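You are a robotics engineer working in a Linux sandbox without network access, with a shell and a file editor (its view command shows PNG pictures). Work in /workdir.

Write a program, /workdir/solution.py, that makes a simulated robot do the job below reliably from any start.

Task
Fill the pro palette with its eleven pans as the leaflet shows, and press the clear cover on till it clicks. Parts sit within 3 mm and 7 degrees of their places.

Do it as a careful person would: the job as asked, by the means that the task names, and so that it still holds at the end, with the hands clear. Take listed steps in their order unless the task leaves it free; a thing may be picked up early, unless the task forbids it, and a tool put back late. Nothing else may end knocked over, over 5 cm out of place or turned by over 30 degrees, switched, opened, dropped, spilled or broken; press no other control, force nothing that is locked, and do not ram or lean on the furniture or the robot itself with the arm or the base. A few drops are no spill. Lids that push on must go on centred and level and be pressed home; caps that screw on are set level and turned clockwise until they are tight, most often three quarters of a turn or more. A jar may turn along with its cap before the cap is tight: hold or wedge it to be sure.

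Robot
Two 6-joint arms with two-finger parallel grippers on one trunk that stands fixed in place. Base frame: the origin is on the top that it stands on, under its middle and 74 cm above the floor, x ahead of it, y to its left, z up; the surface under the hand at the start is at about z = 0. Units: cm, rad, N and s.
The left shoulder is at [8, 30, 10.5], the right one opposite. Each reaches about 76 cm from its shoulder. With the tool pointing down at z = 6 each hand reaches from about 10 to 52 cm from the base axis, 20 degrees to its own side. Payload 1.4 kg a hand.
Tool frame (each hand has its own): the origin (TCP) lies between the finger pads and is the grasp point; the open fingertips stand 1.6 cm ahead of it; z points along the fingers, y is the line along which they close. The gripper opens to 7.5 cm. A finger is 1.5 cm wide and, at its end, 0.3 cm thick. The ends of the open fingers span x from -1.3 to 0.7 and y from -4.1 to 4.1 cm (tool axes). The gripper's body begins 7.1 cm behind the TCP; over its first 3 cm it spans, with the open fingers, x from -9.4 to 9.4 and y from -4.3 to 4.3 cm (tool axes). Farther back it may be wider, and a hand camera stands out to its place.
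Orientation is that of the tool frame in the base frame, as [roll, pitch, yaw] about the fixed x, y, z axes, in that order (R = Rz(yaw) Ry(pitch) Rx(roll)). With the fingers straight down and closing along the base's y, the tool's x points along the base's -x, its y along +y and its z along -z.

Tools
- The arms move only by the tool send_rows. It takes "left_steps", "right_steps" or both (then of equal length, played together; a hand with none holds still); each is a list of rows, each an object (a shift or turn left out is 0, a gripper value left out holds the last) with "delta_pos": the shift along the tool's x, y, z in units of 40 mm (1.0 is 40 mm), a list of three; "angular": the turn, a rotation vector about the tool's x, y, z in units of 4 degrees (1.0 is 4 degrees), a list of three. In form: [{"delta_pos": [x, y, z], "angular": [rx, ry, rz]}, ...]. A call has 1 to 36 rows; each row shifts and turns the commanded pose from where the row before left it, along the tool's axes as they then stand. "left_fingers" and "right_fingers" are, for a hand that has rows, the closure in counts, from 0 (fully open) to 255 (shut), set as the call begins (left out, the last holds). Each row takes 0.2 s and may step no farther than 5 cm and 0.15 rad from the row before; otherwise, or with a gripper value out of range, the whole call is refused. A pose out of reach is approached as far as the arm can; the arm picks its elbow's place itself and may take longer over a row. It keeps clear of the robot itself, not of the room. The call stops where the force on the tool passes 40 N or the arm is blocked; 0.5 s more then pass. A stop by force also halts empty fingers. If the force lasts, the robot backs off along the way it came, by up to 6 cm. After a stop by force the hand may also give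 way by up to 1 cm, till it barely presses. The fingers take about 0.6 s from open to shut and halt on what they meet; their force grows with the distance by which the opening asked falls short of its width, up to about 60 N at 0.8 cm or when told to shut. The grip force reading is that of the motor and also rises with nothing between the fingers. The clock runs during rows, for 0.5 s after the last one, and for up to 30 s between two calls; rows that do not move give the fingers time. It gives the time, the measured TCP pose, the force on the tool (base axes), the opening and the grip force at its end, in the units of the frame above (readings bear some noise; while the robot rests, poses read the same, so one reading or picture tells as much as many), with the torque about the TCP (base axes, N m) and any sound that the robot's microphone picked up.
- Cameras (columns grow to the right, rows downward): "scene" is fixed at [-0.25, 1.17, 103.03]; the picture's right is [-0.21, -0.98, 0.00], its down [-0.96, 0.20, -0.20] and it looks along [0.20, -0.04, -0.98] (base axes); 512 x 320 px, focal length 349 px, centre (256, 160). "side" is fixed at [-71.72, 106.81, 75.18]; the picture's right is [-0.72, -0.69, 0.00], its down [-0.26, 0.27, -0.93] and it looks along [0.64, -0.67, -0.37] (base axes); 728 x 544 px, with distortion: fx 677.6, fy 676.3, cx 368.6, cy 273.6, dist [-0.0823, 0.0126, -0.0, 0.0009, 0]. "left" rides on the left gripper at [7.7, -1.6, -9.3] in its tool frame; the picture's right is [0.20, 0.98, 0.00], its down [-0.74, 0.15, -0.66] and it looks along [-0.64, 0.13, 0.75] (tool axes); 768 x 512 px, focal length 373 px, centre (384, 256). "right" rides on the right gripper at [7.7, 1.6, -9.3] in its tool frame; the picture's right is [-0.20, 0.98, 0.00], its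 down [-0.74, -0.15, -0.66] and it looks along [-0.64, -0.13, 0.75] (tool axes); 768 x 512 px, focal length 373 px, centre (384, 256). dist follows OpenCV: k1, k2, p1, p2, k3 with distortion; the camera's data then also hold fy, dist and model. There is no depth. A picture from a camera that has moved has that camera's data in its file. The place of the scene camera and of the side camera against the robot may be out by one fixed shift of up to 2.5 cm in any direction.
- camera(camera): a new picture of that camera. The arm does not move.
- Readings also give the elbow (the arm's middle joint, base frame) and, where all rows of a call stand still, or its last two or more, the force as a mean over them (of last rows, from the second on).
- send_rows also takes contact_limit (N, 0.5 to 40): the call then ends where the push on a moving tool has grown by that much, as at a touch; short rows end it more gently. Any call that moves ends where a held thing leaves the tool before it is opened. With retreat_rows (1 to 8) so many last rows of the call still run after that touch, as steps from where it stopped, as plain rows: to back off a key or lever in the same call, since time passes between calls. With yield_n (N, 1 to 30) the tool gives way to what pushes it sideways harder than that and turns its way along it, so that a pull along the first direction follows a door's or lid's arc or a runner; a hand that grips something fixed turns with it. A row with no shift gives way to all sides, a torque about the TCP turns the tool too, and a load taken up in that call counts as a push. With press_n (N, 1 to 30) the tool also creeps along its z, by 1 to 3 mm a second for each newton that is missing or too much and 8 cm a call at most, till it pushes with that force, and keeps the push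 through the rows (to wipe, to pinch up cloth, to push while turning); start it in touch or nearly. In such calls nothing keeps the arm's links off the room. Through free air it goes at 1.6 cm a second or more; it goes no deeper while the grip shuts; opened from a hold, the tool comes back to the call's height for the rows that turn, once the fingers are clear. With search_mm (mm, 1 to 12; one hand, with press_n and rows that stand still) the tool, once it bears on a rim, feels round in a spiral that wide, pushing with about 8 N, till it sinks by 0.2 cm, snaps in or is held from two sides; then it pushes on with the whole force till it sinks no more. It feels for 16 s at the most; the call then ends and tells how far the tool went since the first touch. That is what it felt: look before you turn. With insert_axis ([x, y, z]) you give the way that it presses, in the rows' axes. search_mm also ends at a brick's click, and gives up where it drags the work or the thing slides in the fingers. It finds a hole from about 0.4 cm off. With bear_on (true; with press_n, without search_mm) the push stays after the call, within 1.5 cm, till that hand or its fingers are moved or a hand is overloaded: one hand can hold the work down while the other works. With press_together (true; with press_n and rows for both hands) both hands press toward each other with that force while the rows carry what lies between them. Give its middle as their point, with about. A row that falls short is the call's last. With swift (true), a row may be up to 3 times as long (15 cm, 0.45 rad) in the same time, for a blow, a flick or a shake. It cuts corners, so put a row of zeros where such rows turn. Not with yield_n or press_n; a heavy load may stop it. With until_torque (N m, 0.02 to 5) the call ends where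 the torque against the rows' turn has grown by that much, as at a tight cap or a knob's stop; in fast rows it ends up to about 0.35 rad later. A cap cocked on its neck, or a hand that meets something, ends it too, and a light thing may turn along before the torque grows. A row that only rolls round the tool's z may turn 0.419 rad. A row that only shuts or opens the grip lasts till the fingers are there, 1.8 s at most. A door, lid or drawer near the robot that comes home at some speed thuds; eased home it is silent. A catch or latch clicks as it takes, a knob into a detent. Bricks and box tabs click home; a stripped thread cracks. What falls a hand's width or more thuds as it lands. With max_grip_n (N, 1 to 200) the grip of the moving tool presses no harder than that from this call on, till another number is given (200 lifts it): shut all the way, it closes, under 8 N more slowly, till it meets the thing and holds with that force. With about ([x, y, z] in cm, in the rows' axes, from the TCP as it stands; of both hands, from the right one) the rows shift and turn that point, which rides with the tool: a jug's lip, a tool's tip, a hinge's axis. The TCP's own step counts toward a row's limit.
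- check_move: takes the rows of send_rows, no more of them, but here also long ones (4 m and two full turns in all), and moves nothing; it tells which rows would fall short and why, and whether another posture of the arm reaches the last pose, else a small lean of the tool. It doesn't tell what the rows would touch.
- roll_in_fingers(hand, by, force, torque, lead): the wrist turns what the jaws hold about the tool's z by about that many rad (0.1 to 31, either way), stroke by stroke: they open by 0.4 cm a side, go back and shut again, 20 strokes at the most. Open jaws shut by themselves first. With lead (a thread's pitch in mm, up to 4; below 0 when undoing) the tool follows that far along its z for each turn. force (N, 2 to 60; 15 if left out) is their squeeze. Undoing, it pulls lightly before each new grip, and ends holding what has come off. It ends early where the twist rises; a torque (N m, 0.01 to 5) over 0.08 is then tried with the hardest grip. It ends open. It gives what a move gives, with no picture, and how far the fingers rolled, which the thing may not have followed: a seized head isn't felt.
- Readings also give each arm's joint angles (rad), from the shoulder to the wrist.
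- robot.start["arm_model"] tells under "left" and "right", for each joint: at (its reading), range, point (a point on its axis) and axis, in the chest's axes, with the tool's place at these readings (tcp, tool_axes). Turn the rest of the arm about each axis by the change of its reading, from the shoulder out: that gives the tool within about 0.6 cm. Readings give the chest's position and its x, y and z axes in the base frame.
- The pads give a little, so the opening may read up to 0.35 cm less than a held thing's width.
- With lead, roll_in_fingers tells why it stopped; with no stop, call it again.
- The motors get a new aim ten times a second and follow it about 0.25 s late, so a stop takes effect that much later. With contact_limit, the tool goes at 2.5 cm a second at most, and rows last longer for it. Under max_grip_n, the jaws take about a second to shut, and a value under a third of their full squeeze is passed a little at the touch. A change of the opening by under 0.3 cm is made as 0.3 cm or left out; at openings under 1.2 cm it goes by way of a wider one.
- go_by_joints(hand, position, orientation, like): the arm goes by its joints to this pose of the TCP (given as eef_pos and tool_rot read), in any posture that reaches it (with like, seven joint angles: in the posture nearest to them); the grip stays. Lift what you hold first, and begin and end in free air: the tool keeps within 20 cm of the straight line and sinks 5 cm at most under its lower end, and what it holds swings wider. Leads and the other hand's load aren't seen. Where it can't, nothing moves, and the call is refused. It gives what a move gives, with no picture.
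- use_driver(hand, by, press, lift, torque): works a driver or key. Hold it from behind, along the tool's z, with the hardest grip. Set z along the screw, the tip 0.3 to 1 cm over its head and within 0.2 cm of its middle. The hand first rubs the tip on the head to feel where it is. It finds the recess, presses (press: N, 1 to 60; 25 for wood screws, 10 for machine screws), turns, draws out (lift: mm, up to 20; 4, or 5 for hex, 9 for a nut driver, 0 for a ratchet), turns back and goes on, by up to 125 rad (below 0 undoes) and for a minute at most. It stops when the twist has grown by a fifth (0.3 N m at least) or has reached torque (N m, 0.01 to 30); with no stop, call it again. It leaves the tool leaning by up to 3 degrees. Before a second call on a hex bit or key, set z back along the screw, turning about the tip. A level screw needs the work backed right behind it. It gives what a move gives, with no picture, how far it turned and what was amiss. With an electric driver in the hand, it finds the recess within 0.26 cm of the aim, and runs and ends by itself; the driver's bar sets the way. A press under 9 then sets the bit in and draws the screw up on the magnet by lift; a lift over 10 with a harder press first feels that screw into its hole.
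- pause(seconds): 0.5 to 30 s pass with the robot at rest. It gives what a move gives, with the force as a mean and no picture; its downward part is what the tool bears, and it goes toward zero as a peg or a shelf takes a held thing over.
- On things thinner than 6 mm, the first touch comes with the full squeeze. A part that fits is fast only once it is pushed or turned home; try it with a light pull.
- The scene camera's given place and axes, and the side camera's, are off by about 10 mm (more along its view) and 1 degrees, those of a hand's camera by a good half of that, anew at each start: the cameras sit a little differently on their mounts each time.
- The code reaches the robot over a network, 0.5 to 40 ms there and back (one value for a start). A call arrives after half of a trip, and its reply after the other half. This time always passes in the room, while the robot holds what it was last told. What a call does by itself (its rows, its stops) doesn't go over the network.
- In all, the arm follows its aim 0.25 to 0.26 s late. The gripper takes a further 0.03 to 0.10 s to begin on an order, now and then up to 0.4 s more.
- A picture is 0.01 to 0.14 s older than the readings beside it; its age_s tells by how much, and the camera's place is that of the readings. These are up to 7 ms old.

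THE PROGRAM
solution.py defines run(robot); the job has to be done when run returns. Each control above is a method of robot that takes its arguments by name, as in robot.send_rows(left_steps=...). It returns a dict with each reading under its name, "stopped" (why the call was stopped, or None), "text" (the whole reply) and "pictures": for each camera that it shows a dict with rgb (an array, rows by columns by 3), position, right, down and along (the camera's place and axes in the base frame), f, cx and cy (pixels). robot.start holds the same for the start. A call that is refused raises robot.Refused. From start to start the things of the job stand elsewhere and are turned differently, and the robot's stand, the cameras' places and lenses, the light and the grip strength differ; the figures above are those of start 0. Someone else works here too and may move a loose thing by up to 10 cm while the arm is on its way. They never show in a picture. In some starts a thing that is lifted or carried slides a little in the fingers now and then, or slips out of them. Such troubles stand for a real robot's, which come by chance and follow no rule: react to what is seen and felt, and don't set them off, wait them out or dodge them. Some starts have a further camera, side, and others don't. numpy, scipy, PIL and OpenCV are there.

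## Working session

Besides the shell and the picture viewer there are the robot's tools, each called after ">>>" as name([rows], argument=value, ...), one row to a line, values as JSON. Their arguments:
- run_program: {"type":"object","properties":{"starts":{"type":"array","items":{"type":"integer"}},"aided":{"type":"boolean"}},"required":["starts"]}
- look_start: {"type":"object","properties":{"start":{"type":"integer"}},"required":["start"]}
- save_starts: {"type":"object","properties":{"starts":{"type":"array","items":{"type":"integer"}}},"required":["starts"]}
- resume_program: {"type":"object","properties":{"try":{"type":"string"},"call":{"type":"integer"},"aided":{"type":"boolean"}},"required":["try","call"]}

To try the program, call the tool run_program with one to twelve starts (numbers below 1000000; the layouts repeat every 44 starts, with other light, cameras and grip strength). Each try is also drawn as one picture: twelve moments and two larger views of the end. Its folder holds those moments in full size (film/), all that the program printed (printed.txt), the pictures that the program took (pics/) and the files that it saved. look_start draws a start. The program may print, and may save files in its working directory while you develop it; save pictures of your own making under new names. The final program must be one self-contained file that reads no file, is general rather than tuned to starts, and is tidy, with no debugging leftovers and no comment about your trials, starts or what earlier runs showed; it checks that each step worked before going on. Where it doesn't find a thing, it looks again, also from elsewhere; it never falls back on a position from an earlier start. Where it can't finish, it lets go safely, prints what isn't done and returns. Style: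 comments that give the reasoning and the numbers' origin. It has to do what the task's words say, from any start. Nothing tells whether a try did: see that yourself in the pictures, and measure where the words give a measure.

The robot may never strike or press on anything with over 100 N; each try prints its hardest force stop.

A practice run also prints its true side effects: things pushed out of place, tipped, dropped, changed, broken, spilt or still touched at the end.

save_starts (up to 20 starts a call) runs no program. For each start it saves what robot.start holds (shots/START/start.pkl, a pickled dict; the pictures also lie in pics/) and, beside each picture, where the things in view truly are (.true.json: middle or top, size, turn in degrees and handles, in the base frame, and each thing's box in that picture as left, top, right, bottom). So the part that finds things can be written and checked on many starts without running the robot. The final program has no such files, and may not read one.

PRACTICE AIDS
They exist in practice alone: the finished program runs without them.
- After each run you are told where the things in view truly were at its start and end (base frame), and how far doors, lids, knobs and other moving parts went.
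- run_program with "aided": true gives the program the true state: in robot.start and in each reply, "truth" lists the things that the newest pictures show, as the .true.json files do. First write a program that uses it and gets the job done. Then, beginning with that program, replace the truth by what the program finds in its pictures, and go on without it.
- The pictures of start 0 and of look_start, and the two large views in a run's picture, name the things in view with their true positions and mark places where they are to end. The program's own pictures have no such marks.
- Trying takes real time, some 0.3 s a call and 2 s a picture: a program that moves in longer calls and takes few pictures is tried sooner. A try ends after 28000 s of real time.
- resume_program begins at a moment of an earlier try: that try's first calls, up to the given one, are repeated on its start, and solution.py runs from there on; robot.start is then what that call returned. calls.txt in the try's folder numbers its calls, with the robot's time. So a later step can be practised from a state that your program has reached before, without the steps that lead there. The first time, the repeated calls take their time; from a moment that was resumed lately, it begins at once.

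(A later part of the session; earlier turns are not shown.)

>>> run_program(starts=[1,8,10,11,13,14,16,17,19,25,9,40], aided=true)

```text
start 1: the program ran to its end; ended at 664 s after 363 calls; force stops 0; side effects: none; picture: runs/022_start1/film.png
truly, at the start (base frame, cm): face powder pan middle [34.7, 4.7, 1.5], turned 36.0 degrees; contour pan middle [40.0, -5.1, 1.5], turned -166.0 degrees; highlighter pan middle [38.1, -10.4, 1.5], turned 13.0 degrees; red lip pan middle [23.2, 9.9, 1.5], turned -94.0 degrees; pink lip pan middle [42.1, -17.4, 1.5], turned -14.0 degrees; orange lip pan middle [44.7, 5.5, 1.5], turned -19.0 degrees; teal shadow pan middle [34.4, 17.3, 1.5], turned -64.0 degrees; purple shadow pan middle [40.3, 12.0, 1.5], turned -174.0 degrees; green shadow pan middle [20.8, 21.7, 0.7], turned 8.0 degrees; blue shadow pan middle [31.7, 25.7, 0.7], turned 140.0 degrees; yellow shadow pan middle [39.7, 21.4, 0.7], turned 75.0 degrees; palette cover middle [30.9, -38.6, 2.5], turned 55.0 degrees; beige work board middle [31.6, -10.5, 0.7], turned -90.0 degrees; pro palette middle [26.6, -10.5, 1.8], turned -90.0 degrees; palette leaflet middle [58.7, -9.6, 13.3], turned -90.0 degrees
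truly, at the end (base frame, cm): face powder pan middle [29.6, -4.1, 2.9], turned 22.0 degrees; contour pan middle [30.7, -10.7, 2.9], turned -90.0 degrees; highlighter pan middle [30.7, -16.9, 2.9], turned 90.0 degrees; red lip pan middle [26.6, -9.5, 2.9], turned -90.0 degrees; pink lip pan middle [26.6, -13.8, 2.9], turned 1.0 degrees; orange lip pan middle [26.6, -18.1, 2.9], turned -89.0 degrees; teal shadow pan middle [22.4, -2.9, 2.9], turned -93.0 degrees; purple shadow pan middle [22.4, -6.7, 2.9], turned 157.0 degrees; green shadow pan middle [22.4, -10.5, 2.9], turned -66.0 degrees; blue shadow pan middle [22.4, -14.3, 2.9], turned 67.0 degrees; yellow shadow pan middle [22.4, -18.1, 2.9], turned -28.0 degrees; palette cover middle [26.6, -10.5, 3.9], turned 90.0 degrees; pro palette middle [26.6, -10.5, 1.8], turned -90.0 degrees; beige work board middle [31.6, -10.5, 0.7], turned -90.0 degrees; palette leaflet middle [58.7, -9.6, 13.3], turned -90.0 degrees
[288] Setback: the blue shadow pan didn't go into its seat
[363] The palette is filled and its cover has clicked on.
[363] cpu 43 pictures 80

start 8: the program ran to its end; ended at 608 s after 307 calls; force stops 0; side effects: none; picture: runs/022_start8/film.png
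truly, at the start (base frame, cm): face powder pan middle [42.4, -2.5, 1.5], turned 150.0 degrees; contour pan middle [41.8, 7.4, 1.5], turned 116.0 degrees; highlighter pan middle [38.9, -24.6, 1.5], turned 2.0 degrees; red lip pan middle [32.9, -7.4, 1.5], turned 168.0 degrees; pink lip pan middle [44.8, -9.8, 1.5], turned -170.0 degrees; orange lip pan middle [29.0, 8.4, 1.2], turned 178.0 degrees; teal shadow pan middle [12.5, 3.5, 0.7], turned -82.0 degrees; purple shadow pan middle [8.2, 11.7, 0.7], turned -152.0 degrees; green shadow pan middle [38.9, 13.3, 0.7], turned 83.0 degrees; blue shadow pan middle [21.7, 14.6, 0.7], turned 163.0 degrees; yellow shadow pan middle [20.1, 2.0, 1.5], turned 159.0 degrees; palette cover middle [29.9, -48.0, 2.5], turned -150.0 degrees; beige work board middle [31.6, -20.5, 0.7], turned -90.0 degrees; pro palette middle [26.6, -20.5, 1.8], turned -90.0 degrees; palette leaflet middle [59.4, -17.5, 13.3], turned -94.0 degrees
truly, at the end (base frame, cm): face powder pan middle [29.6, -14.2, 2.9], turned 122.0 degrees; contour pan middle [30.7, -20.7, 2.9], turned 91.0 degrees; highlighter pan middle [30.7, -26.9, 2.9], turned -90.0 degrees; red lip pan middle [26.6, -19.5, 2.9], turned 92.0 degrees; pink lip pan middle [26.6, -23.8, 2.9], turned 91.0 degrees; orange lip pan middle [26.6, -28.1, 2.9], turned 90.0 degrees; teal shadow pan middle [22.5, -12.9, 2.9], turned -127.0 degrees; purple shadow pan middle [22.4, -16.7, 2.9], turned -150.0 degrees; green shadow pan middle [22.3, -20.5, 2.9], turned -36.0 degrees; blue shadow pan middle [22.3, -24.3, 2.9], turned -151.0 degrees; yellow shadow pan middle [22.3, -28.1, 2.9], turned 100.0 degrees; palette cover middle [26.6, -20.5, 3.9], turned -90.0 degrees; pro palette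 middle [26.6, -20.5, 1.8], turned -90.0 degrees; beige work board middle [31.6, -20.5, 0.7], turned -90.0 degrees; palette leaflet middle [59.4, -17.5, 13.3], turned -94.0 degrees
[307] The palette is filled and its cover has clicked on.
[307] cpu 40 pictures 75

start 10: the program ran to its end; ended at 880 s after 449 calls; force stops 0; side effects: none; picture: runs/022_start10/film.png
truly, at the start (base frame, cm): face powder pan middle [41.9, 10.8, 1.5], turned -41.0 degrees; contour pan middle [39.4, -1.3, 1.5], turned -172.0 degrees; highlighter pan middle [36.2, -9.7, 1.5], turned -97.0 degrees; red lip pan middle [28.7, 15.2, 1.5], turned 25.0 degrees; pink lip pan middle [43.0, -16.7, 1.5], turned -77.0 degrees; orange lip pan middle [22.1, 6.9, 1.5], turned 103.0 degrees; teal shadow pan middle [31.3, 6.9, 1.5], turned 134.0 degrees; purple shadow pan middle [9.0, 15.8, 0.7], turned 9.0 degrees; green shadow pan middle [22.7, 14.8, 1.5], turned -162.0 degrees; blue shadow pan middle [21.7, 22.4, 0.7], turned 27.0 degrees; yellow shadow pan middle [32.5, 21.9, 0.7], turned 59.0 degrees; palette cover middle [25.8, -31.6, 2.5], turned -166.0 degrees; beige work board middle [31.6, -10.5, 0.7], turned -90.0 degrees; pro palette middle [26.6, -10.5, 1.8], turned -90.0 degrees; palette leaflet middle [59.4, -11.8, 13.3], turned -89.0 degrees; press bed middle [39.6, 19.3, -28.9], turned -90.0 degrees
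truly, at the end (base frame, cm): face powder pan middle [29.5, -4.2, 2.9], turned -71.0 degrees; contour pan middle [30.6, -10.7, 2.9], turned 91.0 degrees; highlighter pan middle [30.6, -17.0, 2.9], turned -90.0 degrees; red lip pan middle [26.5, -9.5, 2.9], turned 89.0 degrees; pink lip pan middle [26.6, -13.9, 2.9], turned -90.0 degrees; orange lip pan middle [26.5, -18.1, 2.9], turned 0.0 degrees; teal shadow pan middle [22.4, -3.0, 2.9], turned 88.0 degrees; purple shadow pan middle [22.3, -6.7, 2.9], turned 8.0 degrees; green shadow pan middle [22.3, -10.5, 2.9], turned -132.0 degrees; blue shadow pan middle [22.3, -14.3, 2.9], turned -138.0 degrees; yellow shadow pan middle [22.3, -18.1, 2.9], turned -47.0 degrees; palette cover middle [26.6, -10.5, 3.9], turned -90.0 degrees; pro palette middle [26.6, -10.5, 1.8], turned -90.0 degrees; beige work board middle [31.6, -10.5, 0.7], turned -90.0 degrees; palette leaflet middle [59.4, -11.8, 13.3], turned -89.0 degrees
[71] Setback: the highlighter pan doesn't sit right
[104] Setback: the highlighter pan wasn't found
[314] Setback: the teal shadow pan didn't go into its seat
[449] The palette is filled and its cover has clicked on.
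[449] cpu 55 pictures 112

start 11: the program ran to its end; ended at 599 s after 311 calls; force stops 0; side effects: none; picture: runs/022_start11/film.png
truly, at the start (base frame, cm): face powder pan middle [28.0, -5.2, 1.5], turned 57.0 degrees; contour pan middle [46.6, 13.2, 0.7], turned -145.0 degrees; highlighter pan middle [38.8, -22.1, 1.5], turned 57.0 degrees; red lip pan middle [37.6, 7.2, 1.5], turned 101.0 degrees; pink lip pan middle [41.4, -29.3, 1.5], turned -90.0 degrees; orange lip pan middle [28.4, 2.6, 1.5], turned -40.0 degrees; teal shadow pan middle [14.5, 1.6, 0.7], turned 101.0 degrees; purple shadow pan middle [12.3, 10.6, 0.7], turned -65.0 degrees; green shadow pan middle [39.6, 13.2, 0.7], turned -124.0 degrees; blue shadow pan middle [41.7, -12.0, 1.5], turned -119.0 degrees; yellow shadow pan middle [20.4, 11.9, 0.7], turned -10.0 degrees; palette cover middle [28.7, -44.0, 2.5], turned -62.0 degrees; beige work board middle [31.6, -20.5, 0.7], turned -90.0 degrees; palette leaflet middle [57.5, -23.9, 13.3], turned -90.0 degrees; pro palette middle [26.6, -20.5, 1.8], turned -90.0 degrees
truly, at the end (base frame, cm): face powder pan middle [29.6, -14.2, 2.9], turned 29.0 degrees; contour pan middle [30.6, -20.7, 2.9], turned 90.0 degrees; highlighter pan middle [30.7, -26.9, 2.9], turned 90.0 degrees; red lip pan middle [26.6, -19.5, 2.9], turned 90.0 degrees; pink lip pan middle [26.6, -23.8, 2.9], turned -90.0 degrees; orange lip pan middle [26.6, -28.1, 2.9], turned -89.0 degrees; teal shadow pan middle [22.4, -12.9, 2.9], turned 58.0 degrees; purple shadow pan middle [22.3, -16.7, 2.9], turned -109.0 degrees; green shadow pan middle [22.4, -20.5, 2.9], turned 132.0 degrees; blue shadow pan middle [22.3, -24.3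, 2.9], turned 167.0 degrees; yellow shadow pan middle [22.3, -28.1, 2.9], turned -23.0 degrees; palette cover middle [26.6, -20.5, 3.9], turned -90.0 degrees; pro palette middle [26.6, -20.5, 1.8], turned -90.0 degrees; beige work board middle [31.6, -20.5, 0.7], turned -90.0 degrees; palette leaflet middle [57.5, -23.9, 13.3], turned -90.0 degrees
[311] The palette is filled and its cover has clicked on.
[311] cpu 44 pictures 76

start 13: the program ran to its end; ended at 683 s after 373 calls; force stops 0; side effects: none; picture: runs/022_start13/film.png
truly, at the start (base frame, cm): face powder pan middle [35.5, 2.4, 1.5], turned -37.0 degrees; contour pan middle [41.4, -13.0, 1.5], turned -90.0 degrees; highlighter pan middle [40.5, -22.1, 1.5], turned -173.0 degrees; red lip pan middle [16.9, 8.7, 1.1], turned -1.0 degrees; pink lip pan middle [45.3, -34.5, 1.5], turned 178.0 degrees; orange lip pan middle [51.6, 7.9, 0.7], turned -179.0 degrees; teal shadow pan middle [37.5, 12.1, 0.7], turned -35.0 degrees; purple shadow pan middle [22.8, 10.4, 0.7], turned 13.0 degrees; green shadow pan middle [31.8, 14.5, 0.7], turned 16.0 degrees; blue shadow pan middle [26.5, 0.1, 1.5], turned -36.0 degrees; yellow shadow pan middle [28.1, -7.1, 1.5], turned -3.0 degrees; palette cover middle [31.6, -40.5, 2.5], turned -180.0 degrees; beige work board middle [31.6, -20.5, 0.7], turned -90.0 degrees; pro palette middle [26.6, -20.5, 1.8], turned -90.0 degrees; palette leaflet middle [58.9, -20.4, 13.3], turned -89.0 degrees
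truly, at the end (base frame, cm): face powder pan middle [29.5, -14.2, 2.9], turned -126.0 degrees; contour pan middle [30.6, -20.7, 2.9], turned -90.0 degrees; highlighter pan middle [30.7, -26.9, 2.9], turned 90.0 degrees; red lip pan middle [26.6, -19.5, 2.9], turned -89.0 degrees; pink lip pan middle [26.6, -23.8, 2.9], turned -90.0 degrees; orange lip pan middle [26.6, -28.1, 2.9], turned 1.0 degrees; teal shadow pan middle [22.4, -12.9, 2.9], turned -66.0 degrees; purple shadow pan middle [22.4, -16.7, 2.9], turned -77.0 degrees; green shadow pan middle [22.4, -20.5, 2.9], turned -88.0 degrees; blue shadow pan middle [22.4, -24.3, 2.9], turned -95.0 degrees; yellow shadow pan middle [22.4, -28.1, 2.9], turned -47.0 degrees; palette cover middle [26.6, -20.5, 3.9], turned -90.0 degrees; pro palette middle [26.6, -20.5, 1.8], turned -90.0 degrees; beige work board middle [31.6, -20.5, 0.7], turned -90.0 degrees; palette leaflet middle [58.9, -20.4, 13.3], turned -89.0 degrees
[195] Setback: the red lip pan didn't go into its seat
[373] The palette is filled and its cover has clicked on.
[373] cpu 38 pictures 90

start 14: the program ran to its end; ended at 641 s after 364 calls; force stops 0; side effects: none; picture: runs/022_start14/film.png
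truly, at the start (base frame, cm): face powder pan middle [47.2, 16.6, 0.7], turned 174.0 degrees; contour pan middle [23.8, 21.2, 0.7], turned 77.0 degrees; highlighter pan middle [38.9, -17.0, 1.5], turned 93.0 degrees; red lip pan middle [39.2, -5.8, 1.5], turned 86.0 degrees; pink lip pan middle [43.8, -5.8, 1.5], turned -149.0 degrees; orange lip pan middle [49.7, 8.9, 0.7], turned -147.0 degrees; teal shadow pan middle [15.4, 6.5, 0.7], turned -45.0 degrees; purple shadow pan middle [30.9, 1.0, 1.5], turned -176.0 degrees; green shadow pan middle [44.2, -13.6, 1.5], turned -93.0 degrees; blue shadow pan middle [43.6, 3.1, 1.5], turned -97.0 degrees; yellow shadow pan middle [8.1, 6.4, 0.7], turned -107.0 degrees; palette cover middle [28.3, -38.9, 2.5], turned -158.0 degrees; beige work board middle [31.6, -15.5, 0.7], turned -90.0 degrees; palette leaflet middle [57.8, -17.1, 13.3], turned -90.0 degrees; pro palette middle [26.6, -15.5, 1.8], turned -90.0 degrees
truly, at the end (base frame, cm): face powder pan middle [29.5, -9.2, 2.9], turned 143.0 degrees; contour pan middle [30.6, -15.7, 2.9], turned -90.0 degrees; highlighter pan middle [30.7, -21.9, 2.9], turned 90.0 degrees; red lip pan middle [26.6, -14.5, 2.9], turned 90.0 degrees; pink lip pan middle [26.6, -18.8, 2.9], turned 90.0 degrees; orange lip pan middle [26.5, -23.1, 2.9], turned 90.0 degrees; teal shadow pan middle [22.4, -7.8, 2.9], turned -15.0 degrees; purple shadow pan middle [22.4, -11.8, 2.9], turned -176.0 degrees; green shadow pan middle [22.4, -15.5, 2.9], turned -138.0 degrees; blue shadow pan middle [22.4, -19.3, 2.9], turned 23.0 degrees; yellow shadow pan middle [22.4, -23.1, 2.9], turned 178.0 degrees; palette cover middle [26.6, -15.5, 3.9], turned -90.0 degrees; pro palette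 middle [26.6, -15.5, 1.8], turned -90.0 degrees; beige work board middle [31.6, -15.5, 0.7], turned -90.0 degrees; palette leaflet middle [57.8, -17.1, 13.3], turned -90.0 degrees
[245] Setback: the purple shadow pan didn't go into its seat
[364] The palette is filled and its cover has clicked on.
[364] cpu 39 pictures 79

start 16: the program ran to its end; ended at 680 s after 362 calls; force stops 0; side effects: none; picture: runs/022_start16/film.png
truly, at the start (base frame, cm): face powder pan middle [41.4, 6.5, 1.5], turned -90.0 degrees; contour pan middle [25.5, 12.7, 1.5], turned 148.0 degrees; highlighter pan middle [39.9, -11.6, 1.5], turned -169.0 degrees; red lip pan middle [40.0, 16.5, 1.5], turned 156.0 degrees; pink lip pan middle [36.6, -17.4, 1.5], turned -81.0 degrees; orange lip pan middle [47.4, 17.0, 1.1], turned -61.0 degrees; teal shadow pan middle [40.0, 21.9, 0.7], turned 120.0 degrees; purple shadow pan middle [17.3, 20.6, 0.7], turned 86.0 degrees; green shadow pan middle [10.4, 10.2, 0.7], turned -174.0 degrees; blue shadow pan middle [34.7, 2.9, 1.5], turned -17.0 degrees; yellow shadow pan middle [30.4, 25.0, 0.7], turned 26.0 degrees; palette cover middle [34.2, -34.6, 2.5], turned -38.0 degrees; beige work board middle [31.6, -10.5, 0.7], turned -90.0 degrees; palette leaflet middle [59.1, -13.0, 13.3], turned -90.0 degrees; pro palette middle [26.6, -10.5, 1.8], turned -90.0 degrees
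truly, at the end (base frame, cm): face powder pan middle [29.6, -4.2, 2.9], turned -89.0 degrees; contour pan middle [30.7, -10.7, 2.9], turned 90.0 degrees; highlighter pan middle [30.6, -16.9, 2.9], turned 90.0 degrees; red lip pan middle [26.6, -9.5, 2.9], turned 180.0 degrees; pink lip pan middle [26.6, -13.8, 2.9], turned -90.0 degrees; orange lip pan middle [26.6, -18.1, 2.9], turned 90.0 degrees; teal shadow pan middle [22.4, -2.9, 2.9], turned 75.0 degrees; purple shadow pan middle [22.4, -6.8, 2.9], turned -5.0 degrees; green shadow pan middle [22.3, -10.5, 2.9], turned 156.0 degrees; blue shadow pan middle [22.4, -14.4, 2.9], turned -65.0 degrees; yellow shadow pan middle [22.4, -18.1, 2.9], turned -94.0 degrees; palette cover middle [26.6, -10.5, 3.9], turned -90.0 degrees; pro palette middle [26.6, -10.5, 1.8], turned -90.0 degrees; beige work board middle [31.6, -10.5, 0.7], turned -90.0 degrees; palette leaflet middle [59.1, -13.0, 13.3], turned -90.0 degrees
[294] Setback: the fingers didn't get down beside the blue shadow pan
[362] The palette is filled and its cover has clicked on.
[362] cpu 35 pictures 83

start 17: the program ran to its end; ended at 658 s after 382 calls; force stops 0; side effects: none; picture: runs/022_start17/film.png
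truly, at the start (base frame, cm): face powder pan middle [38.3, 14.0, 0.7], turned -119.0 degrees; contour pan middle [41.4, -14.2, 1.5], turned -134.0 degrees; highlighter pan middle [39.1, -24.2, 1.5], turned 19.0 degrees; red lip pan middle [40.5, 0.1, 1.5], turned 42.0 degrees; pink lip pan middle [24.4, -42.4, 1.5], turned -50.0 degrees; orange lip pan middle [9.7, 11.4, 0.7], turned 112.0 degrees; teal shadow pan middle [38.1, -6.3, 1.5], turned -136.0 degrees; purple shadow pan middle [13.2, -4.3, 0.7], turned 1.0 degrees; green shadow pan middle [43.6, -31.5, 1.5], turned 29.0 degrees; blue shadow pan middle [20.6, 3.9, 1.5], turned -60.0 degrees; yellow shadow pan middle [23.5, 12.5, 0.7], turned 120.0 degrees; palette cover middle [36.4, -46.5, 2.5], turned 94.0 degrees; beige work board middle [31.6, -20.5, 0.7], turned -90.0 degrees; pro palette middle [26.6, -20.5, 1.8], turned -90.0 degrees; palette leaflet middle [58.9, -21.7, 13.3], turned -93.0 degrees
truly, at the end (base frame, cm): face powder pan middle [29.6, -14.2, 2.9], turned -179.0 degrees; contour pan middle [30.7, -20.7, 2.9], turned -91.0 degrees; highlighter pan middle [30.7, -26.9, 2.9], turned -90.0 degrees; red lip pan middle [26.6, -19.5, 2.9], turned 90.0 degrees; pink lip pan middle [26.6, -23.8, 2.9], turned 0.0 degrees; orange lip pan middle [26.6, -28.1, 2.9], turned 90.0 degrees; teal shadow pan middle [22.4, -12.9, 2.9], turned -136.0 degrees; purple shadow pan middle [22.4, -16.7, 2.9], turned -44.0 degrees; green shadow pan middle [22.4, -20.6, 2.9], turned 119.0 degrees; blue shadow pan middle [22.4, -24.4, 2.9], turned -119.0 degrees; yellow shadow pan middle [22.4, -28.2, 2.9], turned 134.0 degrees; palette cover middle [26.6, -20.5, 3.9], turned 90.0 degrees; pro palette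 middle [26.6, -20.5, 1.8], turned -90.0 degrees; beige work board middle [31.6, -20.5, 0.7], turned -90.0 degrees; palette leaflet middle [58.9, -21.7, 13.3], turned -93.0 degrees
[49] Setback: the highlighter pan didn't go into its seat
[82] Setback: the highlighter pan didn't go into its seat
[228] Setback: the fingers didn't get down beside the red lip pan
[382] The palette is filled and its cover has clicked on.
[382] cpu 37 pictures 88

start 19: the program ran to its end; ended at 755 s after 416 calls; force stops 0; side effects: none; picture: runs/022_start19/film.png
truly, at the start (base frame, cm): face powder pan middle [41.7, 10.2, 1.5], turned -93.0 degrees; contour pan middle [43.2, -21.5, 1.5], turned 44.0 degrees; highlighter pan middle [41.4, -11.7, 1.5], turned -90.0 degrees; red lip pan middle [39.1, 2.8, 1.5], turned 122.0 degrees; pink lip pan middle [36.2, -18.8, 1.5], turned -4.0 degrees; orange lip pan middle [11.4, 5.4, 0.7], turned 170.0 degrees; teal shadow pan middle [32.4, 8.6, 1.5], turned -89.0 degrees; purple shadow pan middle [32.4, 26.7, 0.7], turned -49.0 degrees; green shadow pan middle [40.2, -5.0, 1.5], turned 151.0 degrees; blue shadow pan middle [52.5, 18.9, 0.7], turned 12.0 degrees; yellow shadow pan middle [18.0, 23.9, 0.7], turned -111.0 degrees; palette cover middle [24.3, -33.0, 2.5], turned -157.0 degrees; beige work board middle [31.6, -10.5, 0.7], turned -90.0 degrees; pro palette middle [26.6, -10.5, 1.8], turned -90.0 degrees; palette leaflet middle [57.6, -8.0, 13.3], turned -91.0 degrees
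truly, at the end (base frame, cm): face powder pan middle [29.5, -4.3, 2.9], turned -107.0 degrees; contour pan middle [30.7, -10.7, 2.9], turned -90.0 degrees; highlighter pan middle [30.7, -17.0, 2.9], turned -89.0 degrees; red lip pan middle [26.6, -9.6, 2.9], turned 90.0 degrees; pink lip pan middle [26.6, -13.9, 2.9], turned -1.0 degrees; orange lip pan middle [26.6, -18.2, 2.9], turned 89.0 degrees; teal shadow pan middle [22.4, -3.0, 2.9], turned -113.0 degrees; purple shadow pan middle [22.4, -6.8, 2.9], turned -107.0 degrees; green shadow pan middle [22.3, -10.6, 2.9], turned -148.0 degrees; blue shadow pan middle [22.4, -14.4, 2.9], turned -135.0 degrees; yellow shadow pan middle [22.3, -18.2, 2.9], turned 102.0 degrees; palette cover middle [26.6, -10.6, 3.9], turned -90.0 degrees; pro palette middle [26.6, -10.6, 1.8], turned -90.0 degrees; beige work board middle [31.6, -10.5, 0.7], turned -90.0 degrees; palette leaflet middle [57.6, -8.0, 13.3], turned -91.0 degrees
[241] Setback: the fingers didn't get down beside the blue shadow pan
[382] Setback: the cover didn't go into its seat
[384] Setback: there is no room to put the cover down
[385] Setback: there is no room to put the cover down
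[416] The palette is filled and its cover has clicked on.
[416] cpu 52 pictures 95

start 25: the program ran to its end; ended at 590 s after 316 calls; force stops 0; side effects: none; picture: runs/022_start25/film.png
truly, at the start (base frame, cm): face powder pan middle [38.4, 16.1, 0.7], turned -22.0 degrees; contour pan middle [50.8, 10.4, 0.7], turned 48.0 degrees; highlighter pan middle [41.1, -23.7, 1.5], turned -94.0 degrees; red lip pan middle [26.8, 14.5, 0.7], turned -90.0 degrees; pink lip pan middle [44.4, -33.8, 1.5], turned 45.0 degrees; orange lip pan middle [19.0, 2.6, 1.5], turned 58.0 degrees; teal shadow pan middle [20.9, 13.6, 0.7], turned -114.0 degrees; purple shadow pan middle [37.8, -7.9, 1.5], turned 128.0 degrees; green shadow pan middle [44.6, -2.6, 1.5], turned 55.0 degrees; blue shadow pan middle [17.7, -3.7, 1.5], turned -107.0 degrees; yellow shadow pan middle [34.0, 4.9, 1.5], turned 135.0 degrees; palette cover middle [31.9, -47.1, 2.5], turned 107.0 degrees; beige work board middle [31.6, -20.5, 0.7], turned -90.0 degrees; pro palette middle [26.6, -20.5, 1.8], turned -90.0 degrees; palette leaflet middle [59.4, -21.0, 13.3], turned -87.0 degrees
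truly, at the end (base frame, cm): face powder pan middle [29.6, -14.2, 2.9], turned -98.0 degrees; contour pan middle [30.7, -20.7, 2.9], turned -90.0 degrees; highlighter pan middle [30.6, -26.9, 2.9], turned -90.0 degrees; red lip pan middle [26.5, -19.5, 2.9], turned 90.0 degrees; pink lip pan middle [26.6, -23.8, 2.9], turned 91.0 degrees; orange lip pan middle [26.6, -28.1, 2.9], turned 1.0 degrees; teal shadow pan middle [22.4, -12.9, 2.9], turned -144.0 degrees; purple shadow pan middle [22.4, -16.8, 2.9], turned 127.0 degrees; green shadow pan middle [22.3, -20.5, 2.9], turned -65.0 degrees; blue shadow pan middle [22.4, -24.3, 2.9], turned -165.0 degrees; yellow shadow pan middle [22.4, -28.1, 2.9], turned 120.0 degrees; palette cover middle [26.6, -20.5, 3.9], turned 90.0 degrees; pro palette middle [26.6, -20.5, 1.8], turned -90.0 degrees; beige work board middle [31.6, -20.5, 0.7], turned -90.0 degrees; palette leaflet middle [59.4, -21.0, 13.3], turned -87.0 degrees
[316] The palette is filled and its cover has clicked on.
[316] cpu 37 pictures 73

start 9: the program ran to its end; ended at 691 s after 349 calls; force stops 0; side effects: none; picture: runs/022_start9/film.png
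truly, at the start (base frame, cm): face powder pan middle [35.4, 11.7, 1.5], turned 149.0 degrees; contour pan middle [14.7, 11.1, 1.5], turned 51.0 degrees; highlighter pan middle [36.2, -5.3, 1.5], turned -81.0 degrees; red lip pan middle [29.1, 29.2, 0.7], turned 167.0 degrees; pink lip pan middle [32.0, -15.6, 1.5], turned 162.0 degrees; orange lip pan middle [27.2, 10.6, 1.5], turned 92.0 degrees; teal shadow pan middle [26.2, 16.3, 1.5], turned 44.0 degrees; purple shadow pan middle [15.3, 23.0, 1.3], turned -151.0 degrees; green shadow pan middle [4.0, 13.4, 0.7], turned 64.0 degrees; blue shadow pan middle [18.9, 17.6, 1.5], turned -164.0 degrees; yellow shadow pan middle [18.4, 30.8, 0.7], turned -90.0 degrees; palette cover middle [29.7, -25.9, 2.5], turned -180.0 degrees; palette leaflet middle [54.5, -8.0, 13.3], turned -94.0 degrees; beige work board middle [26.6, -5.5, 0.7], turned -90.0 degrees; pro palette middle [21.6, -5.5, 1.8], turned -90.0 degrees
truly, at the end (base frame, cm): face powder pan middle [24.6, 0.8, 2.9], turned 134.0 degrees; contour pan middle [25.7, -5.8, 2.9], turned 90.0 degrees; highlighter pan middle [25.7, -11.9, 2.9], turned -89.0 degrees; red lip pan middle [21.6, -4.5, 2.9], turned 90.0 degrees; pink lip pan middle [21.6, -8.8, 2.9], turned -89.0 degrees; orange lip pan middle [21.6, -13.1, 2.9], turned 0.0 degrees; teal shadow pan middle [17.4, 2.1, 2.9], turned 14.0 degrees; purple shadow pan middle [17.4, -1.7, 2.9], turned 100.0 degrees; green shadow pan middle [17.3, -5.5, 2.9], turned 63.0 degrees; blue shadow pan middle [17.4, -9.3, 2.9], turned 165.0 degrees; yellow shadow pan middle [17.4, -13.1, 2.9], turned 164.0 degrees; palette cover middle [21.6, -5.5, 3.9], turned 90.0 degrees; beige work board middle [26.6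, -5.5, 0.7], turned -90.0 degrees; pro palette middle [21.6, -5.5, 1.8], turned -90.0 degrees; palette leaflet middle [54.5, -8.0, 13.3], turned -94.0 degrees
[197] Setback: the left arm stopped: stopped in row 2 (left hand): the held thing left the tool; the commanded
[211] Setback: no way to grip the purple shadow pan was found
[349] The palette is filled and its cover has clicked on.
[349] cpu 66 pictures 84

start 40: the program ran to its end; ended at 985 s after 532 calls; force stops 0; side effects: none; picture: runs/022_start40/film.png
truly, at the start (base frame, cm): face powder pan middle [41.3, 28.4, 0.7], turned 132.0 degrees; contour pan middle [41.4, 2.0, 1.5], turned -90.0 degrees; highlighter pan middle [37.5, -7.7, 1.5], turned 143.0 degrees; red lip pan middle [24.7, 9.4, 1.5], turned -67.0 degrees; pink lip pan middle [38.4, -28.2, 1.5], turned 57.0 degrees; orange lip pan middle [10.5, 15.4, 0.7], turned -27.0 degrees; teal shadow pan middle [38.2, -17.8, 1.5], turned 159.0 degrees; purple shadow pan middle [1.3, 18.5, 0.7], turned 83.0 degrees; green shadow pan middle [21.8, 29.0, 0.7], turned -135.0 degrees; blue shadow pan middle [21.7, 15.5, 1.5], turned -118.0 degrees; yellow shadow pan middle [27.8, 23.2, 1.2], turned 49.0 degrees; palette cover middle [23.3, -30.8, 2.3], turned -46.0 degrees; beige work board middle [31.6, -5.5, 0.7], turned -90.0 degrees; pro palette middle [26.6, -5.5, 1.8], turned -90.0 degrees; palette leaflet middle [57.8, -3.8, 13.3], turned -88.0 degrees
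truly, at the end (base frame, cm): face powder pan middle [29.5, 0.8, 2.9], turned 101.0 degrees; contour pan middle [30.7, -5.8, 2.9], turned 89.0 degrees; highlighter pan middle [30.7, -12.0, 2.9], turned -90.0 degrees; red lip pan middle [26.6, -4.5, 2.9], turned -90.0 degrees; pink lip pan middle [26.6, -8.8, 2.9], turned 90.0 degrees; orange lip pan middle [26.6, -13.2, 2.9], turned 90.0 degrees; teal shadow pan middle [22.5, 2.1, 2.9], turned -158.0 degrees; purple shadow pan middle [22.4, -1.7, 2.9], turned 37.0 degrees; green shadow pan middle [22.4, -5.5, 2.9], turned 149.0 degrees; blue shadow pan middle [22.4, -9.3, 2.9], turned -178.0 degrees; yellow shadow pan middle [22.4, -13.1, 2.9], turned -57.0 degrees; palette cover middle [26.6, -5.5, 3.9], turned -90.0 degrees; pro palette middle [26.6, -5.5, 1.8], turned -90.0 degrees; beige work board middle [31.6, -5.5, 0.7], turned -90.0 degrees; palette leaflet middle [57.8, -3.8, 13.3], turned -88.0 degrees
[94] Setback: the highlighter pan didn't go into its seat
[174] Setback: the contour pan didn't go into its seat
[532] The palette is filled and its cover has clicked on.
[532] cpu 65 pictures 113
```

```bash
cd /workdir/runs; sed -n 1,62p 022_start10/dbg.txt | cut -c1-190
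```

```text
[5] look 2 l [29.5  6.6 12.7] pal 0.94/391 s0.7 corr 0.21 0.8 
[8] look 3 r [ 31.2 -23.7   9.1] pal 0.85/517 s1.6 corr 0.45 1.7 
[10] look 4 r [22.2 -1.6 14.4] pal 0.97/490 s2.5 corr 0.50 1.0 
[12] look 5 r [ 23.1 -20.   15.2] pal 0.95/514 s2.3 corr 0.19 0.7 
[14] look 6 r [ 31.2 -23.3  13.1] pal 0.83/520 s1.5 corr 0.07 0.1 
[17] look 7 l [14.1 -1.8  8.9] pal 0.97/497 s1.4 corr 0.23 0.1 
[19] look 8 l [22.1  1.4 14.8] pal 0.94/503 s1.9 corr 0.32 0.7 
[21] look 9 l [12.8  5.2 15.2] pal 0.93/500 s1.4 corr 0.11 0.4 
[24] look 10 r [ 23.3 -40.   13. ]  - 
[27] look 11 r [12.4 -4.9 12.9]  - 
[27] palette [ 26.17 -10.65  -0.  ] [26.6, -10.5, 1.8] leaflet [ 48.7  -12.     0.03] [59.4, -11.8, 13.3] -89.0 cpu 16
[27] high 0.4; cont 0.5; face 0.4; oran 0.3; pink 0.6; red  0.4; gree 0.6; purp 0.5; teal 0.5; yell 0.5; blue 0.4 t4/0; cove 4.2
[27] grip highlighter pan at [ 36.4 -10.    1.8] tilt 0 right pitch 0 gap 6.8 cost 0.0 direct cpu 16
[30] look 12 r [ 36.5 -10.    7.2] pal 0.98/96 s5.5 corr 0.11 0.5 
[30] no grip highlighter pan [ 32.6  -26.4    2.12]
[32] look 13 r [ 31.1 -36.7  13.1] pal 0.88/236 s2.3 corr 0.07 0.2 
[32] grip highlighter pan at [36.1 -8.7  1.3] tilt 0 right pitch 0 gap 6.8 cost 0.0 direct cpu 18
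[32] grip highlighter pan at [36.1 -8.7  1.3] tilt 0 right pitch 0 gap 6.8 cost 0.0 direct cpu 19
[34] look 14 r [35.9 -8.5  6.9] pal 0.94/123 s5.5 corr 0.07 0.3 
[42] look 15 r [ 30.1 -17.2   7.8] pal 0.95/212 s2.4 corr 0.05 0.2 held d 0.05 2.0 depth 0.51 aside 0.08 up 3.27 tilt 1.3 turn 0.7
[44] look 16 r [ 30.2 -17.    5.5] pal 0.97/202 s2.4 corr 0.06 0.1 held d 0.01 0.7 depth 0.51 aside 0.19 up 1.00 tilt 1.7 turn 0.4
[49]       trim 4 miss mm [-0.2  0.2] height 0.17
[50]       entered highlighter pan aside 0.22 up 0.40 stretch 1.000
[51] look 17 r [ 29.9 -17.1   4.9] pal 0.99/196 s2.1 corr 0.07 0.2 held d 0.02 0.7 depth 0.51 aside 0.23 up 0.39 tilt 0.5 turn 0.1
[54] look 18 r [ 30.2 -17.1   5.4] pal 0.99/199 s3.6 corr 0.08 0.1 held d 0.14 0.6 depth 0.62 aside 0.12 up 1.04 tilt 1.2 turn 0.4
[60]       trim 5 miss mm [-0.1  0. ] height 0.05
[61]       entered highlighter pan aside 0.14 up 0.42 stretch 0.990
[62] look 19 r [ 30.1 -17.1   4.9] pal 0.98/194 s2.4 corr 0.10 0.1 held d 0.12 0.8 depth 0.72 aside 0.21 up 0.61 tilt 0.8 turn 0.3
[65] look 20 r [ 30.3 -17.1   5.2] pal 0.99/189 s3.0 corr 0.08 0.1 held d 0.08 0.6 depth 0.78 aside 0.02 up 0.95 tilt 0.3 turn 0.3
[67]       trim 2 miss mm [-0.1  0.2] height 0.35
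[68]       entered highlighter pan aside 0.03 up 0.14 stretch 0.993
[71] look 21 r [ 30.3 -17.    6.9] pal 0.77/231 s1.8 corr 0.04 0.0 
[71]    home highlighter pan False 0.09 -0.00 5.0 2.0
[71] !! Setback: the highlighter pan doesn't sit right
[73] look 22 r [ 31.9 -30.   13.1] pal 0.71/472 s1.7 corr 0.04 0.1 
[75] look 23 r [ 24.5 -11.6  13.1] pal 0.87/389 s2.3 corr 0.04 0.1 
[77] look 24 r [ 16.1 -12.7  13.1] pal 0.90/400 s2.5 corr 0.07 0.2 
[79] look 25 r [ 31.3 -23.3  13. ]  - 
[81] look 26 r [ 24.4 -11.8  14.9] pal 0.89/343 s2.7 corr 0.06 0.3 
[83] look 27 r [ 25.9 -29.9  13.1]  - 
[85] look 28 r [29.2 -6.4 13.1] pal 0.96/414 s0.6 corr 0.03 0.0 
[88] look 29 r [ 23.4 -40.   13. ]  - 
[91] look 30 l [39.  30.3 13. ] pal 0.83/109 s4.2 corr 0.10 0.4 
[93] look 31 l [40.6  9.9 15.2]  - 
[95] look 32 l [12.7  5.  13. ] pal 0.98/96 s2.1 corr 0.04 0.1 
[99] look 33 r [ 44.7 -40.5  15.2]  - 
[101] look 34 r [ 16.1 -47.2  15.1]  - 
[104] look 35 l [31.2 36.7  8.9]  - 
[104] !! Setback: the highlighter pan wasn't found
[106] look 36 l [14.2 -1.8 13.1] pal 0.88/416 s3.2 corr 0.18 0.2 
[106] grip highlighter pan at [ 30.4 -17.3   3.3] tilt 0 right pitch 0 gap 4.4 cost 0.0 direct cpu 31
[109] look 37 r [ 30.2 -17.3   6.8] pal 0.73/385 s1.8 corr 0.03 0.1 
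[115] look 38 r [ 30.1 -17.4   7.5] pal 0.81/375 s3.1 corr 0.13 0.2 held d 0.12 0.6 depth 0.66 aside 0.07 up 3.17 tilt 0.8 turn 0.1
[117] look 39 r [ 30.1 -17.3   5.2] pal 0.84/362 s4.3 corr 0.09 0.3 held d 0.02 0.3 depth 0.64 aside 0.10 up 0.85 tilt 0.9 turn 0.1
[117]       trim 0 miss mm [ 0.2 -0.1] height 0.25
[118]       entered highlighter pan aside 0.05 up -0.09 stretch 1.000
[121] look 40 r [ 29.9 -17.4   6.7] pal 0.72/395 s1.1 corr 0.03 0.1 
[121]    home highlighter pan True 0.04 -0.18 1.8 0.3
[121] grip contour pan at [39.  -1.5  1.8] tilt 0 right pitch 0 gap 6.8 cost 0.0 direct cpu 33
[123] look 41 r [38.8 -1.5  7.2]  - 
[129] look 42 r [ 30.2 -10.9   7.4] pal 0.89/263 s1.8 corr 0.06 0.1 held d 0.23 0.8 depth 0.79 aside 0.18 up 3.15 tilt 0.6 turn 0.3
[131] look 43 r [ 30.1 -11.    5. ] pal 0.99/247 s2.5 corr 0.06 0.1 held d 0.00 0.5 depth 0.79 aside 0.15 up 0.82 tilt 0.5 turn 0.6
```

```bash
cd /workdir/runs; grep -n "grip cover" 022_start19/dbg.txt | head -1; awk '/grip cover/{f=1} f' 022_start19/dbg.txt | cut -c1-200; awk '/grip purple/{f=1} f' 022_start9/dbg.txt | head -40| cut -c1-200
```

```text
151:[278] grip cover at [ 25.6 -32.8   2.7] tilt 0 right pitch 0 gap 6.3 cost 0.0 direct cpu 49
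[278] grip cover at [ 25.6 -32.8   2.7] tilt 0 right pitch 0 gap 6.3 cost 0.0 direct cpu 49
[280] look 72 r [ 25.6 -32.8   7. ]  - 
[286] look 73 r [26.8 -9.3  8.9] pal 0.90/437 s1.3 corr 0.08 0.2 held d 0.04 0.9 depth -0.18 aside 0.29 up 3.15 tilt 0.8 turn 0.1
[288] look 74 r [26.9 -9.4  6.6] pal 0.88/423 s1.8 corr 0.03 0.1 held d 0.01 0.1 depth -0.18 aside 0.17 up 0.84 tilt 0.8 turn 0.4
[292]       trim 2 miss mm [0.2 0. ] height 0.15
[293]       entered cover aside 0.04 up 0.10 stretch 1.000
[294] look 75 r [26.9 -9.5  5.8] pal 0.87/404 s1.0 corr 0.04 0.1 held d 0.01 0.0 depth -0.17 aside 0.04 up 0.08 tilt 0.1 turn 0.2
[295]     send_rows {'press_n': 15} None 
[297]     send_rows {'press_n': 22} None 
[299]     send_rows {'press_n': 30} None 
[301]     send_rows {'press_n': 30} None 
[305] look 76 r [27.  -9.4  6.7] pal 0.86/422 s1.9 corr 0.09 0.1 held d 0.08 4.0 depth -0.11 aside 0.14 up 1.00 tilt 3.1 turn 0.3
[311]       trim 4 miss mm [-0.2 -0.1] height 0.24
[312]       entered cover aside 0.03 up 0.05 stretch 1.000
[313] look 77 r [26.9 -9.5  5.8] pal 0.89/402 s1.5 corr 0.05 0.1 held d 0.01 0.2 depth -0.11 aside 0.05 up 0.07 tilt 0.0 turn 0.2
[314]     send_rows {'press_n': 15} None 
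[316]     send_rows {'press_n': 22} None 
[318]     send_rows {'press_n': 30} None 
[320]     send_rows {'press_n': 30} None 
[324] look 78 r [27.  -9.6  6.6] pal 0.88/411 s1.1 corr 0.03 0.1 held d 0.05 3.8 depth -0.15 aside 0.05 up 0.85 tilt 3.1 turn 0.4
[330]       trim 5 miss mm [0.  0.2] height 0.37
[331]       entered cover aside 0.03 up 0.05 stretch 1.000
[332] look 79 r [26.8 -9.6  5.8] pal 0.88/408 s1.0 corr 0.03 0.0 held d 0.01 0.1 depth -0.15 aside 0.02 up 0.08 tilt 0.1 turn 0.2
[333]     send_rows {'press_n': 15} None 
[335]     send_rows {'press_n': 22} None 
[337]     send_rows {'press_n': 30} None 
[339]     send_rows {'press_n': 30} None 
[343] look 80 r [26.9 -9.6  6.6] pal 0.89/415 s1.2 corr 0.03 0.0 held d 0.05 3.7 depth -0.19 aside 0.08 up 0.80 tilt 3.2 turn 0.6
[351]       trim 7 miss mm [0.6 0.6] height 0.29
[352]       entered cover aside 0.03 up 0.07 stretch 1.000
[353] look 81 r [26.7 -9.6  5.9] pal 0.86/405 s0.7 corr 0.03 0.1 held d 0.01 0.1 depth -0.19 aside 0.02 up 0.09 tilt 0.1 turn 0.2
[354]     send_rows {'press_n': 15} None 
[356]     send_rows {'press_n': 22} None 
[358]     send_rows {'press_n': 30} None 
[360]     send_rows {'press_n': 30} None 
[364] look 82 r [26.9 -9.6  6.7] pal 0.88/405 s1.0 corr 0.03 0.1 held d 0.05 3.9 depth -0.22 aside 0.08 up 0.85 tilt 3.4 turn 0.1
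[371]       trim 6 miss mm [0.4 0.1] height 0.37
[372]       entered cover aside 0.02 up 0.05 stretch 1.000
[373] look 83 r [26.7 -9.6  5.9] pal 0.86/410 s0.9 corr 0.03 0.0 held d 0.01 0.3 depth -0.22 aside 0.03 up 0.08 tilt 0.1 turn 0.1
[374]     send_rows {'press_n': 15} None 
[376]     send_rows {'press_n': 22} None 
[378]     send_rows {'press_n': 30} None 
[380]     send_rows {'press_n': 30} None 
[382] !! Setback: the cover didn't go into its seat
[384] look 84 r [26.6 -9.8  9.7] pal 0.89/402 s1.6 corr 0.04 0.1 held d 0.04 4.1 depth -0.24 aside 0.35 up 3.89 tilt 4.5 turn 0.2
[384] !! Setback: there is no room to put the cover down
[385] look 85 r [26.6 -9.8  9.7] pal 0.89/403 s1.1 corr 0.00 0.0 held d 0.00 0.0 depth -0.24 aside 0.35 up 3.89 tilt 4.5 turn 0.2
[385] !! Setback: there is no room to put the cover down
[386] look 86 r [26.6 -9.8  9.7] pal 0.90/403 s0.8 corr 0.00 0.0 held d 0.00 0.0 depth -0.24 aside 0.35 up 3.89 tilt 4.5 turn 0.2
[386] !! Setback: there is no room to put the cover down
[387] look 87 r [26.6 -9.8  9.7] pal 0.89/403 s1.0 corr 0.00 0.0 held d 0.00 0.0 depth -0.24 aside 0.35 up 3.89 tilt 4.5 turn 0.2
[387] !! Setback: there is no room to put the cover down
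[388] look 88 r [26.6 -9.8  9.7] pal 0.89/403 s0.9 corr 0.00 0.0 held d 0.01 0.0 depth -0.24 aside 0.34 up 3.89 tilt 4.5 turn 0.2
[388] !! Setback: there is no room to put the cover down
[389] look 89 r [26.6 -9.8  9.7] pal 0.89/403 s1.1 corr 0.00 0.0 held d 0.01 0.1 depth -0.24 aside 0.34 up 3.89 tilt 4.5 turn 0.2
[393] grip cover at [26.8 -9.7  4.7] tilt 0 right pitch 0 gap 6.3 cost 0.0 direct cpu 52
[395] look 90 r [26.9 -9.7  9.1] pal 0.91/428 s1.0 corr 0.03 0.1 
[401] look 91 r [27.  -9.6  9.1] pal 0.88/417 s0.9 corr 0.01 0.0 held d 0.06 0.6 depth -0.30 aside 0.05 up 3.18 tilt 0.5 turn 0.0
[403] look 92 r [27.2 -9.5  6.7] pal 0.88/408 s2.3 corr 0.05 0.1 held d 0.01 0.1 depth -0.30 aside 0.38 up 0.84 tilt 1.1 turn 0.1
[405]       trim 1 miss mm [-0.3  0. ] height 0.20
[406]       entered cover aside 0.01 up 0.03 stretch 1.000
[407] look 93 r [26.9 -9.6  5.9] pal 0.88/404 s1.6 corr 0.04 0.1 held d 0.01 0.0 depth -0.30 aside 0.02 up 0.07 tilt 0.1 turn 0.2
[408]     send_rows {'press_n': 15} None 
[410]     send_rows {'press_n': 22} None heard: snap
[414] look 94 r [26.9 -9.6  8.4] pal 0.90/416 s1.3 corr 0.03 0.1 
[414]    home cover True 0.01 -0.03 0.1 0.2
[416] !! The palette is filled and its cover has clicked on.
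[416] !! cpu 52 pictures 95
[187] grip purple shadow pan at [15.8 23.6  2.1] tilt 33 left pitch -8 gap 3.6 cost 0.7 direct cpu 28
[189] look 46 l [16.2 27.4  7.3]  - 
[189] grip purple shadow pan at [15.7 23.7  1.9] tilt 21 left pitch -15 gap 3.6 cost 1.1 direct cpu 30
[191] look 47 l [14.1 23.4  7.1]  - 
[191] grip purple shadow pan at [15.8 23.5  2. ] tilt 33 left pitch -29 gap 4.4 cost 2.1 relay cpu 33
[193] look 48 l [16.  24.3  7. ] pal 1.00/89 s5.3 corr 0.05 0.4 
[197]     send_rows {'max_grip_n': 40, 'left_fingers': 255} stopped in row 2 (left hand): the held thing left the tool; the commanded pose is now the measured one stopped in row 2 (left hand): the hel
[197] !! Setback: the left arm stopped: stopped in row 2 (left hand): the held thing left the tool; the commanded pose is now the measured one
[199] grip purple shadow pan at [15.7 23.8  2.4] tilt 31 left pitch -8 gap 3.6 cost 0.7 direct cpu 35
[201] look 49 l [16.4 26.9  7.4]  - 
[201] grip purple shadow pan at [14.9 24.1  2.1] tilt 18 left pitch -22 gap 4.4 cost 1.2 direct cpu 38
[203] look 50 l [14.8 23.8  7. ]  - 
[203] grip purple shadow pan at [14.8 23.9  2.1] tilt 22 left pitch -22 gap 3.3 cost 3.2 direct cpu 41
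[205] look 51 l [16.8 27.1  7.1]  - 
[205] grip purple shadow pan at [15.  24.1  2. ] tilt 0 left pitch 0 gap 4.4 cost 0.0 direct cpu 42
[207] look 52 l [14.9 24.   6.9]  - 
[207] grip purple shadow pan at [15.  23.9  2.1] tilt 22 left pitch -22 gap 3.3 cost 3.2 direct cpu 46
[209] look 53 l [16.8 27.1  7.2]  - 
[209] grip purple shadow pan at [14.9 24.1  2.3] tilt 10 left pitch -15 gap 3.6 cost 1.1 direct cpu 48
[211] look 54 l [14.6 24.3  6.9]  - 
[211] !! Setback: no way to grip the purple shadow pan was found
[211] grip purple shadow pan at [14.9 23.9  2.1] tilt 22 left pitch -22 gap 3.3 cost 3.2 direct cpu 51
[213] look 55 l [16.7 27.   7.1]  - 
[213] grip purple shadow pan at [15.  24.   1.8] tilt 0 left pitch -15 gap 3.6 cost 1.1 direct cpu 53
[215] look 56 l [15.2 24.2  6.8]  - 
[215] grip purple shadow pan at [14.9 23.9  2. ] tilt 24 left pitch -15 gap 3.3 cost 2.6 direct cpu 55
[217] look 57 l [15.4 26.4  7.3]  - 
[223] look 58 l [17.5 -2.1  8.1] pal 0.98/344 s1.7 corr 0.09 0.2 held d 0.22 1.7 depth 0.13 aside 0.17 up 3.21 tilt 2.2 turn 0.0
[225] look 59 l [9.9 1.5 7.7] pal 0.77/244 s10.3 - held d 0.04 1.7 depth 0.10 aside 8.69 up 2.75 tilt 1.7 turn 0.0
[229] grip purple shadow pan at [9.9 1.9 1.4] tilt 0 right pitch 0 gap 4.4 cost 0.0 direct cpu 58
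[233] look 60 r [9.4 2.1 6.8] pal 0.89/222 s3.0 corr 0.21 0.3 
[239] look 61 r [17.8 -1.9  7.3] pal 0.88/287 s3.0 corr 0.12 0.1 held d 0.13 0.8 depth 0.74 aside 0.19 up 3.01 tilt 1.0 turn 0.0
[241] look 62 r [17.9 -1.7  5.1] pal 0.91/255 s3.9 corr 0.06 0.1 held d 0.02 0.1 depth 0.72 aside 0.18 up 0.77 tilt 0.8 turn 0.0
[246]       trim 5 miss mm [0.1 0.2] height 0.19
[247]       entered purple shadow pan aside 0.18 up 0.61 stretch 1.000
[248] look 63 r [17.8 -1.5  5. ] pal 0.90/249 s2.4 corr 0.05 0.2 held d 0.02 0.5 depth 0.71 aside 0.22 up 0.63 tilt 1.6 turn 0.0
[251] look 64 r [17.8 -1.5  5.1] pal 0.91/253 s2.7 corr 0.07 0.1 held d 0.02 0.4 depth 0.69 aside 0.19 up 0.77 tilt 0.5 turn 0.0
[255]       trim 4 miss mm [-0.2 -0.1] height 0.16
[256]       entered purple shadow pan aside 0.06 up 0.09 stretch 1.004
[259] look 65 r [17.7 -1.7  6.9] pal 0.78/310 s1.8 corr 0.03 0.1 
```

```bash
cd /workdir/runs; ls 022_start19; sed -n '290,306p;405,412p' 022_start19/calls.txt | cut -c1-250; for d in 02[12]_*; do echo $d $(grep "press_n" $d/dbg.txt | sed 's/.*press_n.: //; s/} None//' | tr '\n' ' '); done
```

```text
calls.txt
dbg.txt
film
film.png
lag.pkl
log.pkl
pics
printed.txt
solution.py
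290 585.2 s send_rows
291 586.4 s send_rows
292 587.5 s send_rows
293 590.3 s send_rows
294 590.3 s camera
295 592.6 s send_rows
296 593.4 s go_by_joints
297 595.5 s send_rows
298 596.3 s go_by_joints
299 598.4 s send_rows
300 599.2 s go_by_joints
301 601.4 s send_rows
302 602.2 s go_by_joints
303 604.2 s send_rows
304 606.1 s send_rows
305 606.2 s camera
306 607.4 s send_rows
405 737.6 s send_rows
406 740.4 s send_rows
407 740.4 s camera
408 742.6 s send_rows
409 743.4 s go_by_joints
410 745.6 s send_rows
411 746.4 s go_by_joints
412 747.7 s send_rows
021_start12 15 22 heard: snap
021_start15 15 22 heard: snap
021_start18 15 22 heard: snap
021_start2 15 22 heard: snap
021_start22 15 22 heard: snap
021_start24 15 22 heard: snap
021_start26 15 22 heard: snap
021_start3 15 22 heard: snap
021_start38 15 22 heard: snap
021_start4 15 22 heard: snap
021_start40
021_start9
022_start1 15 22 heard: snap
022_start10 15 22 heard: snap
022_start11 15 22 heard: snap
022_start13 15 22 heard: snap
022_start14 15 22 heard: snap
022_start16 15 22 heard: snap
022_start17 15 head pan, tilt: [-0.572, 0.984] 22 head pan, tilt: [-0.572, 0.984] | heard: snap
022_start19 15 22 30 30 15 22 30 30 15 22 30 30 15 22 30 30 15 22 30 30 15 22 heard: snap
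022_start25 15 22 heard: snap
022_start40 15 22 30 heard: snap
022_start8 15 22 heard: snap
022_start9 15 22 heard: snap
```

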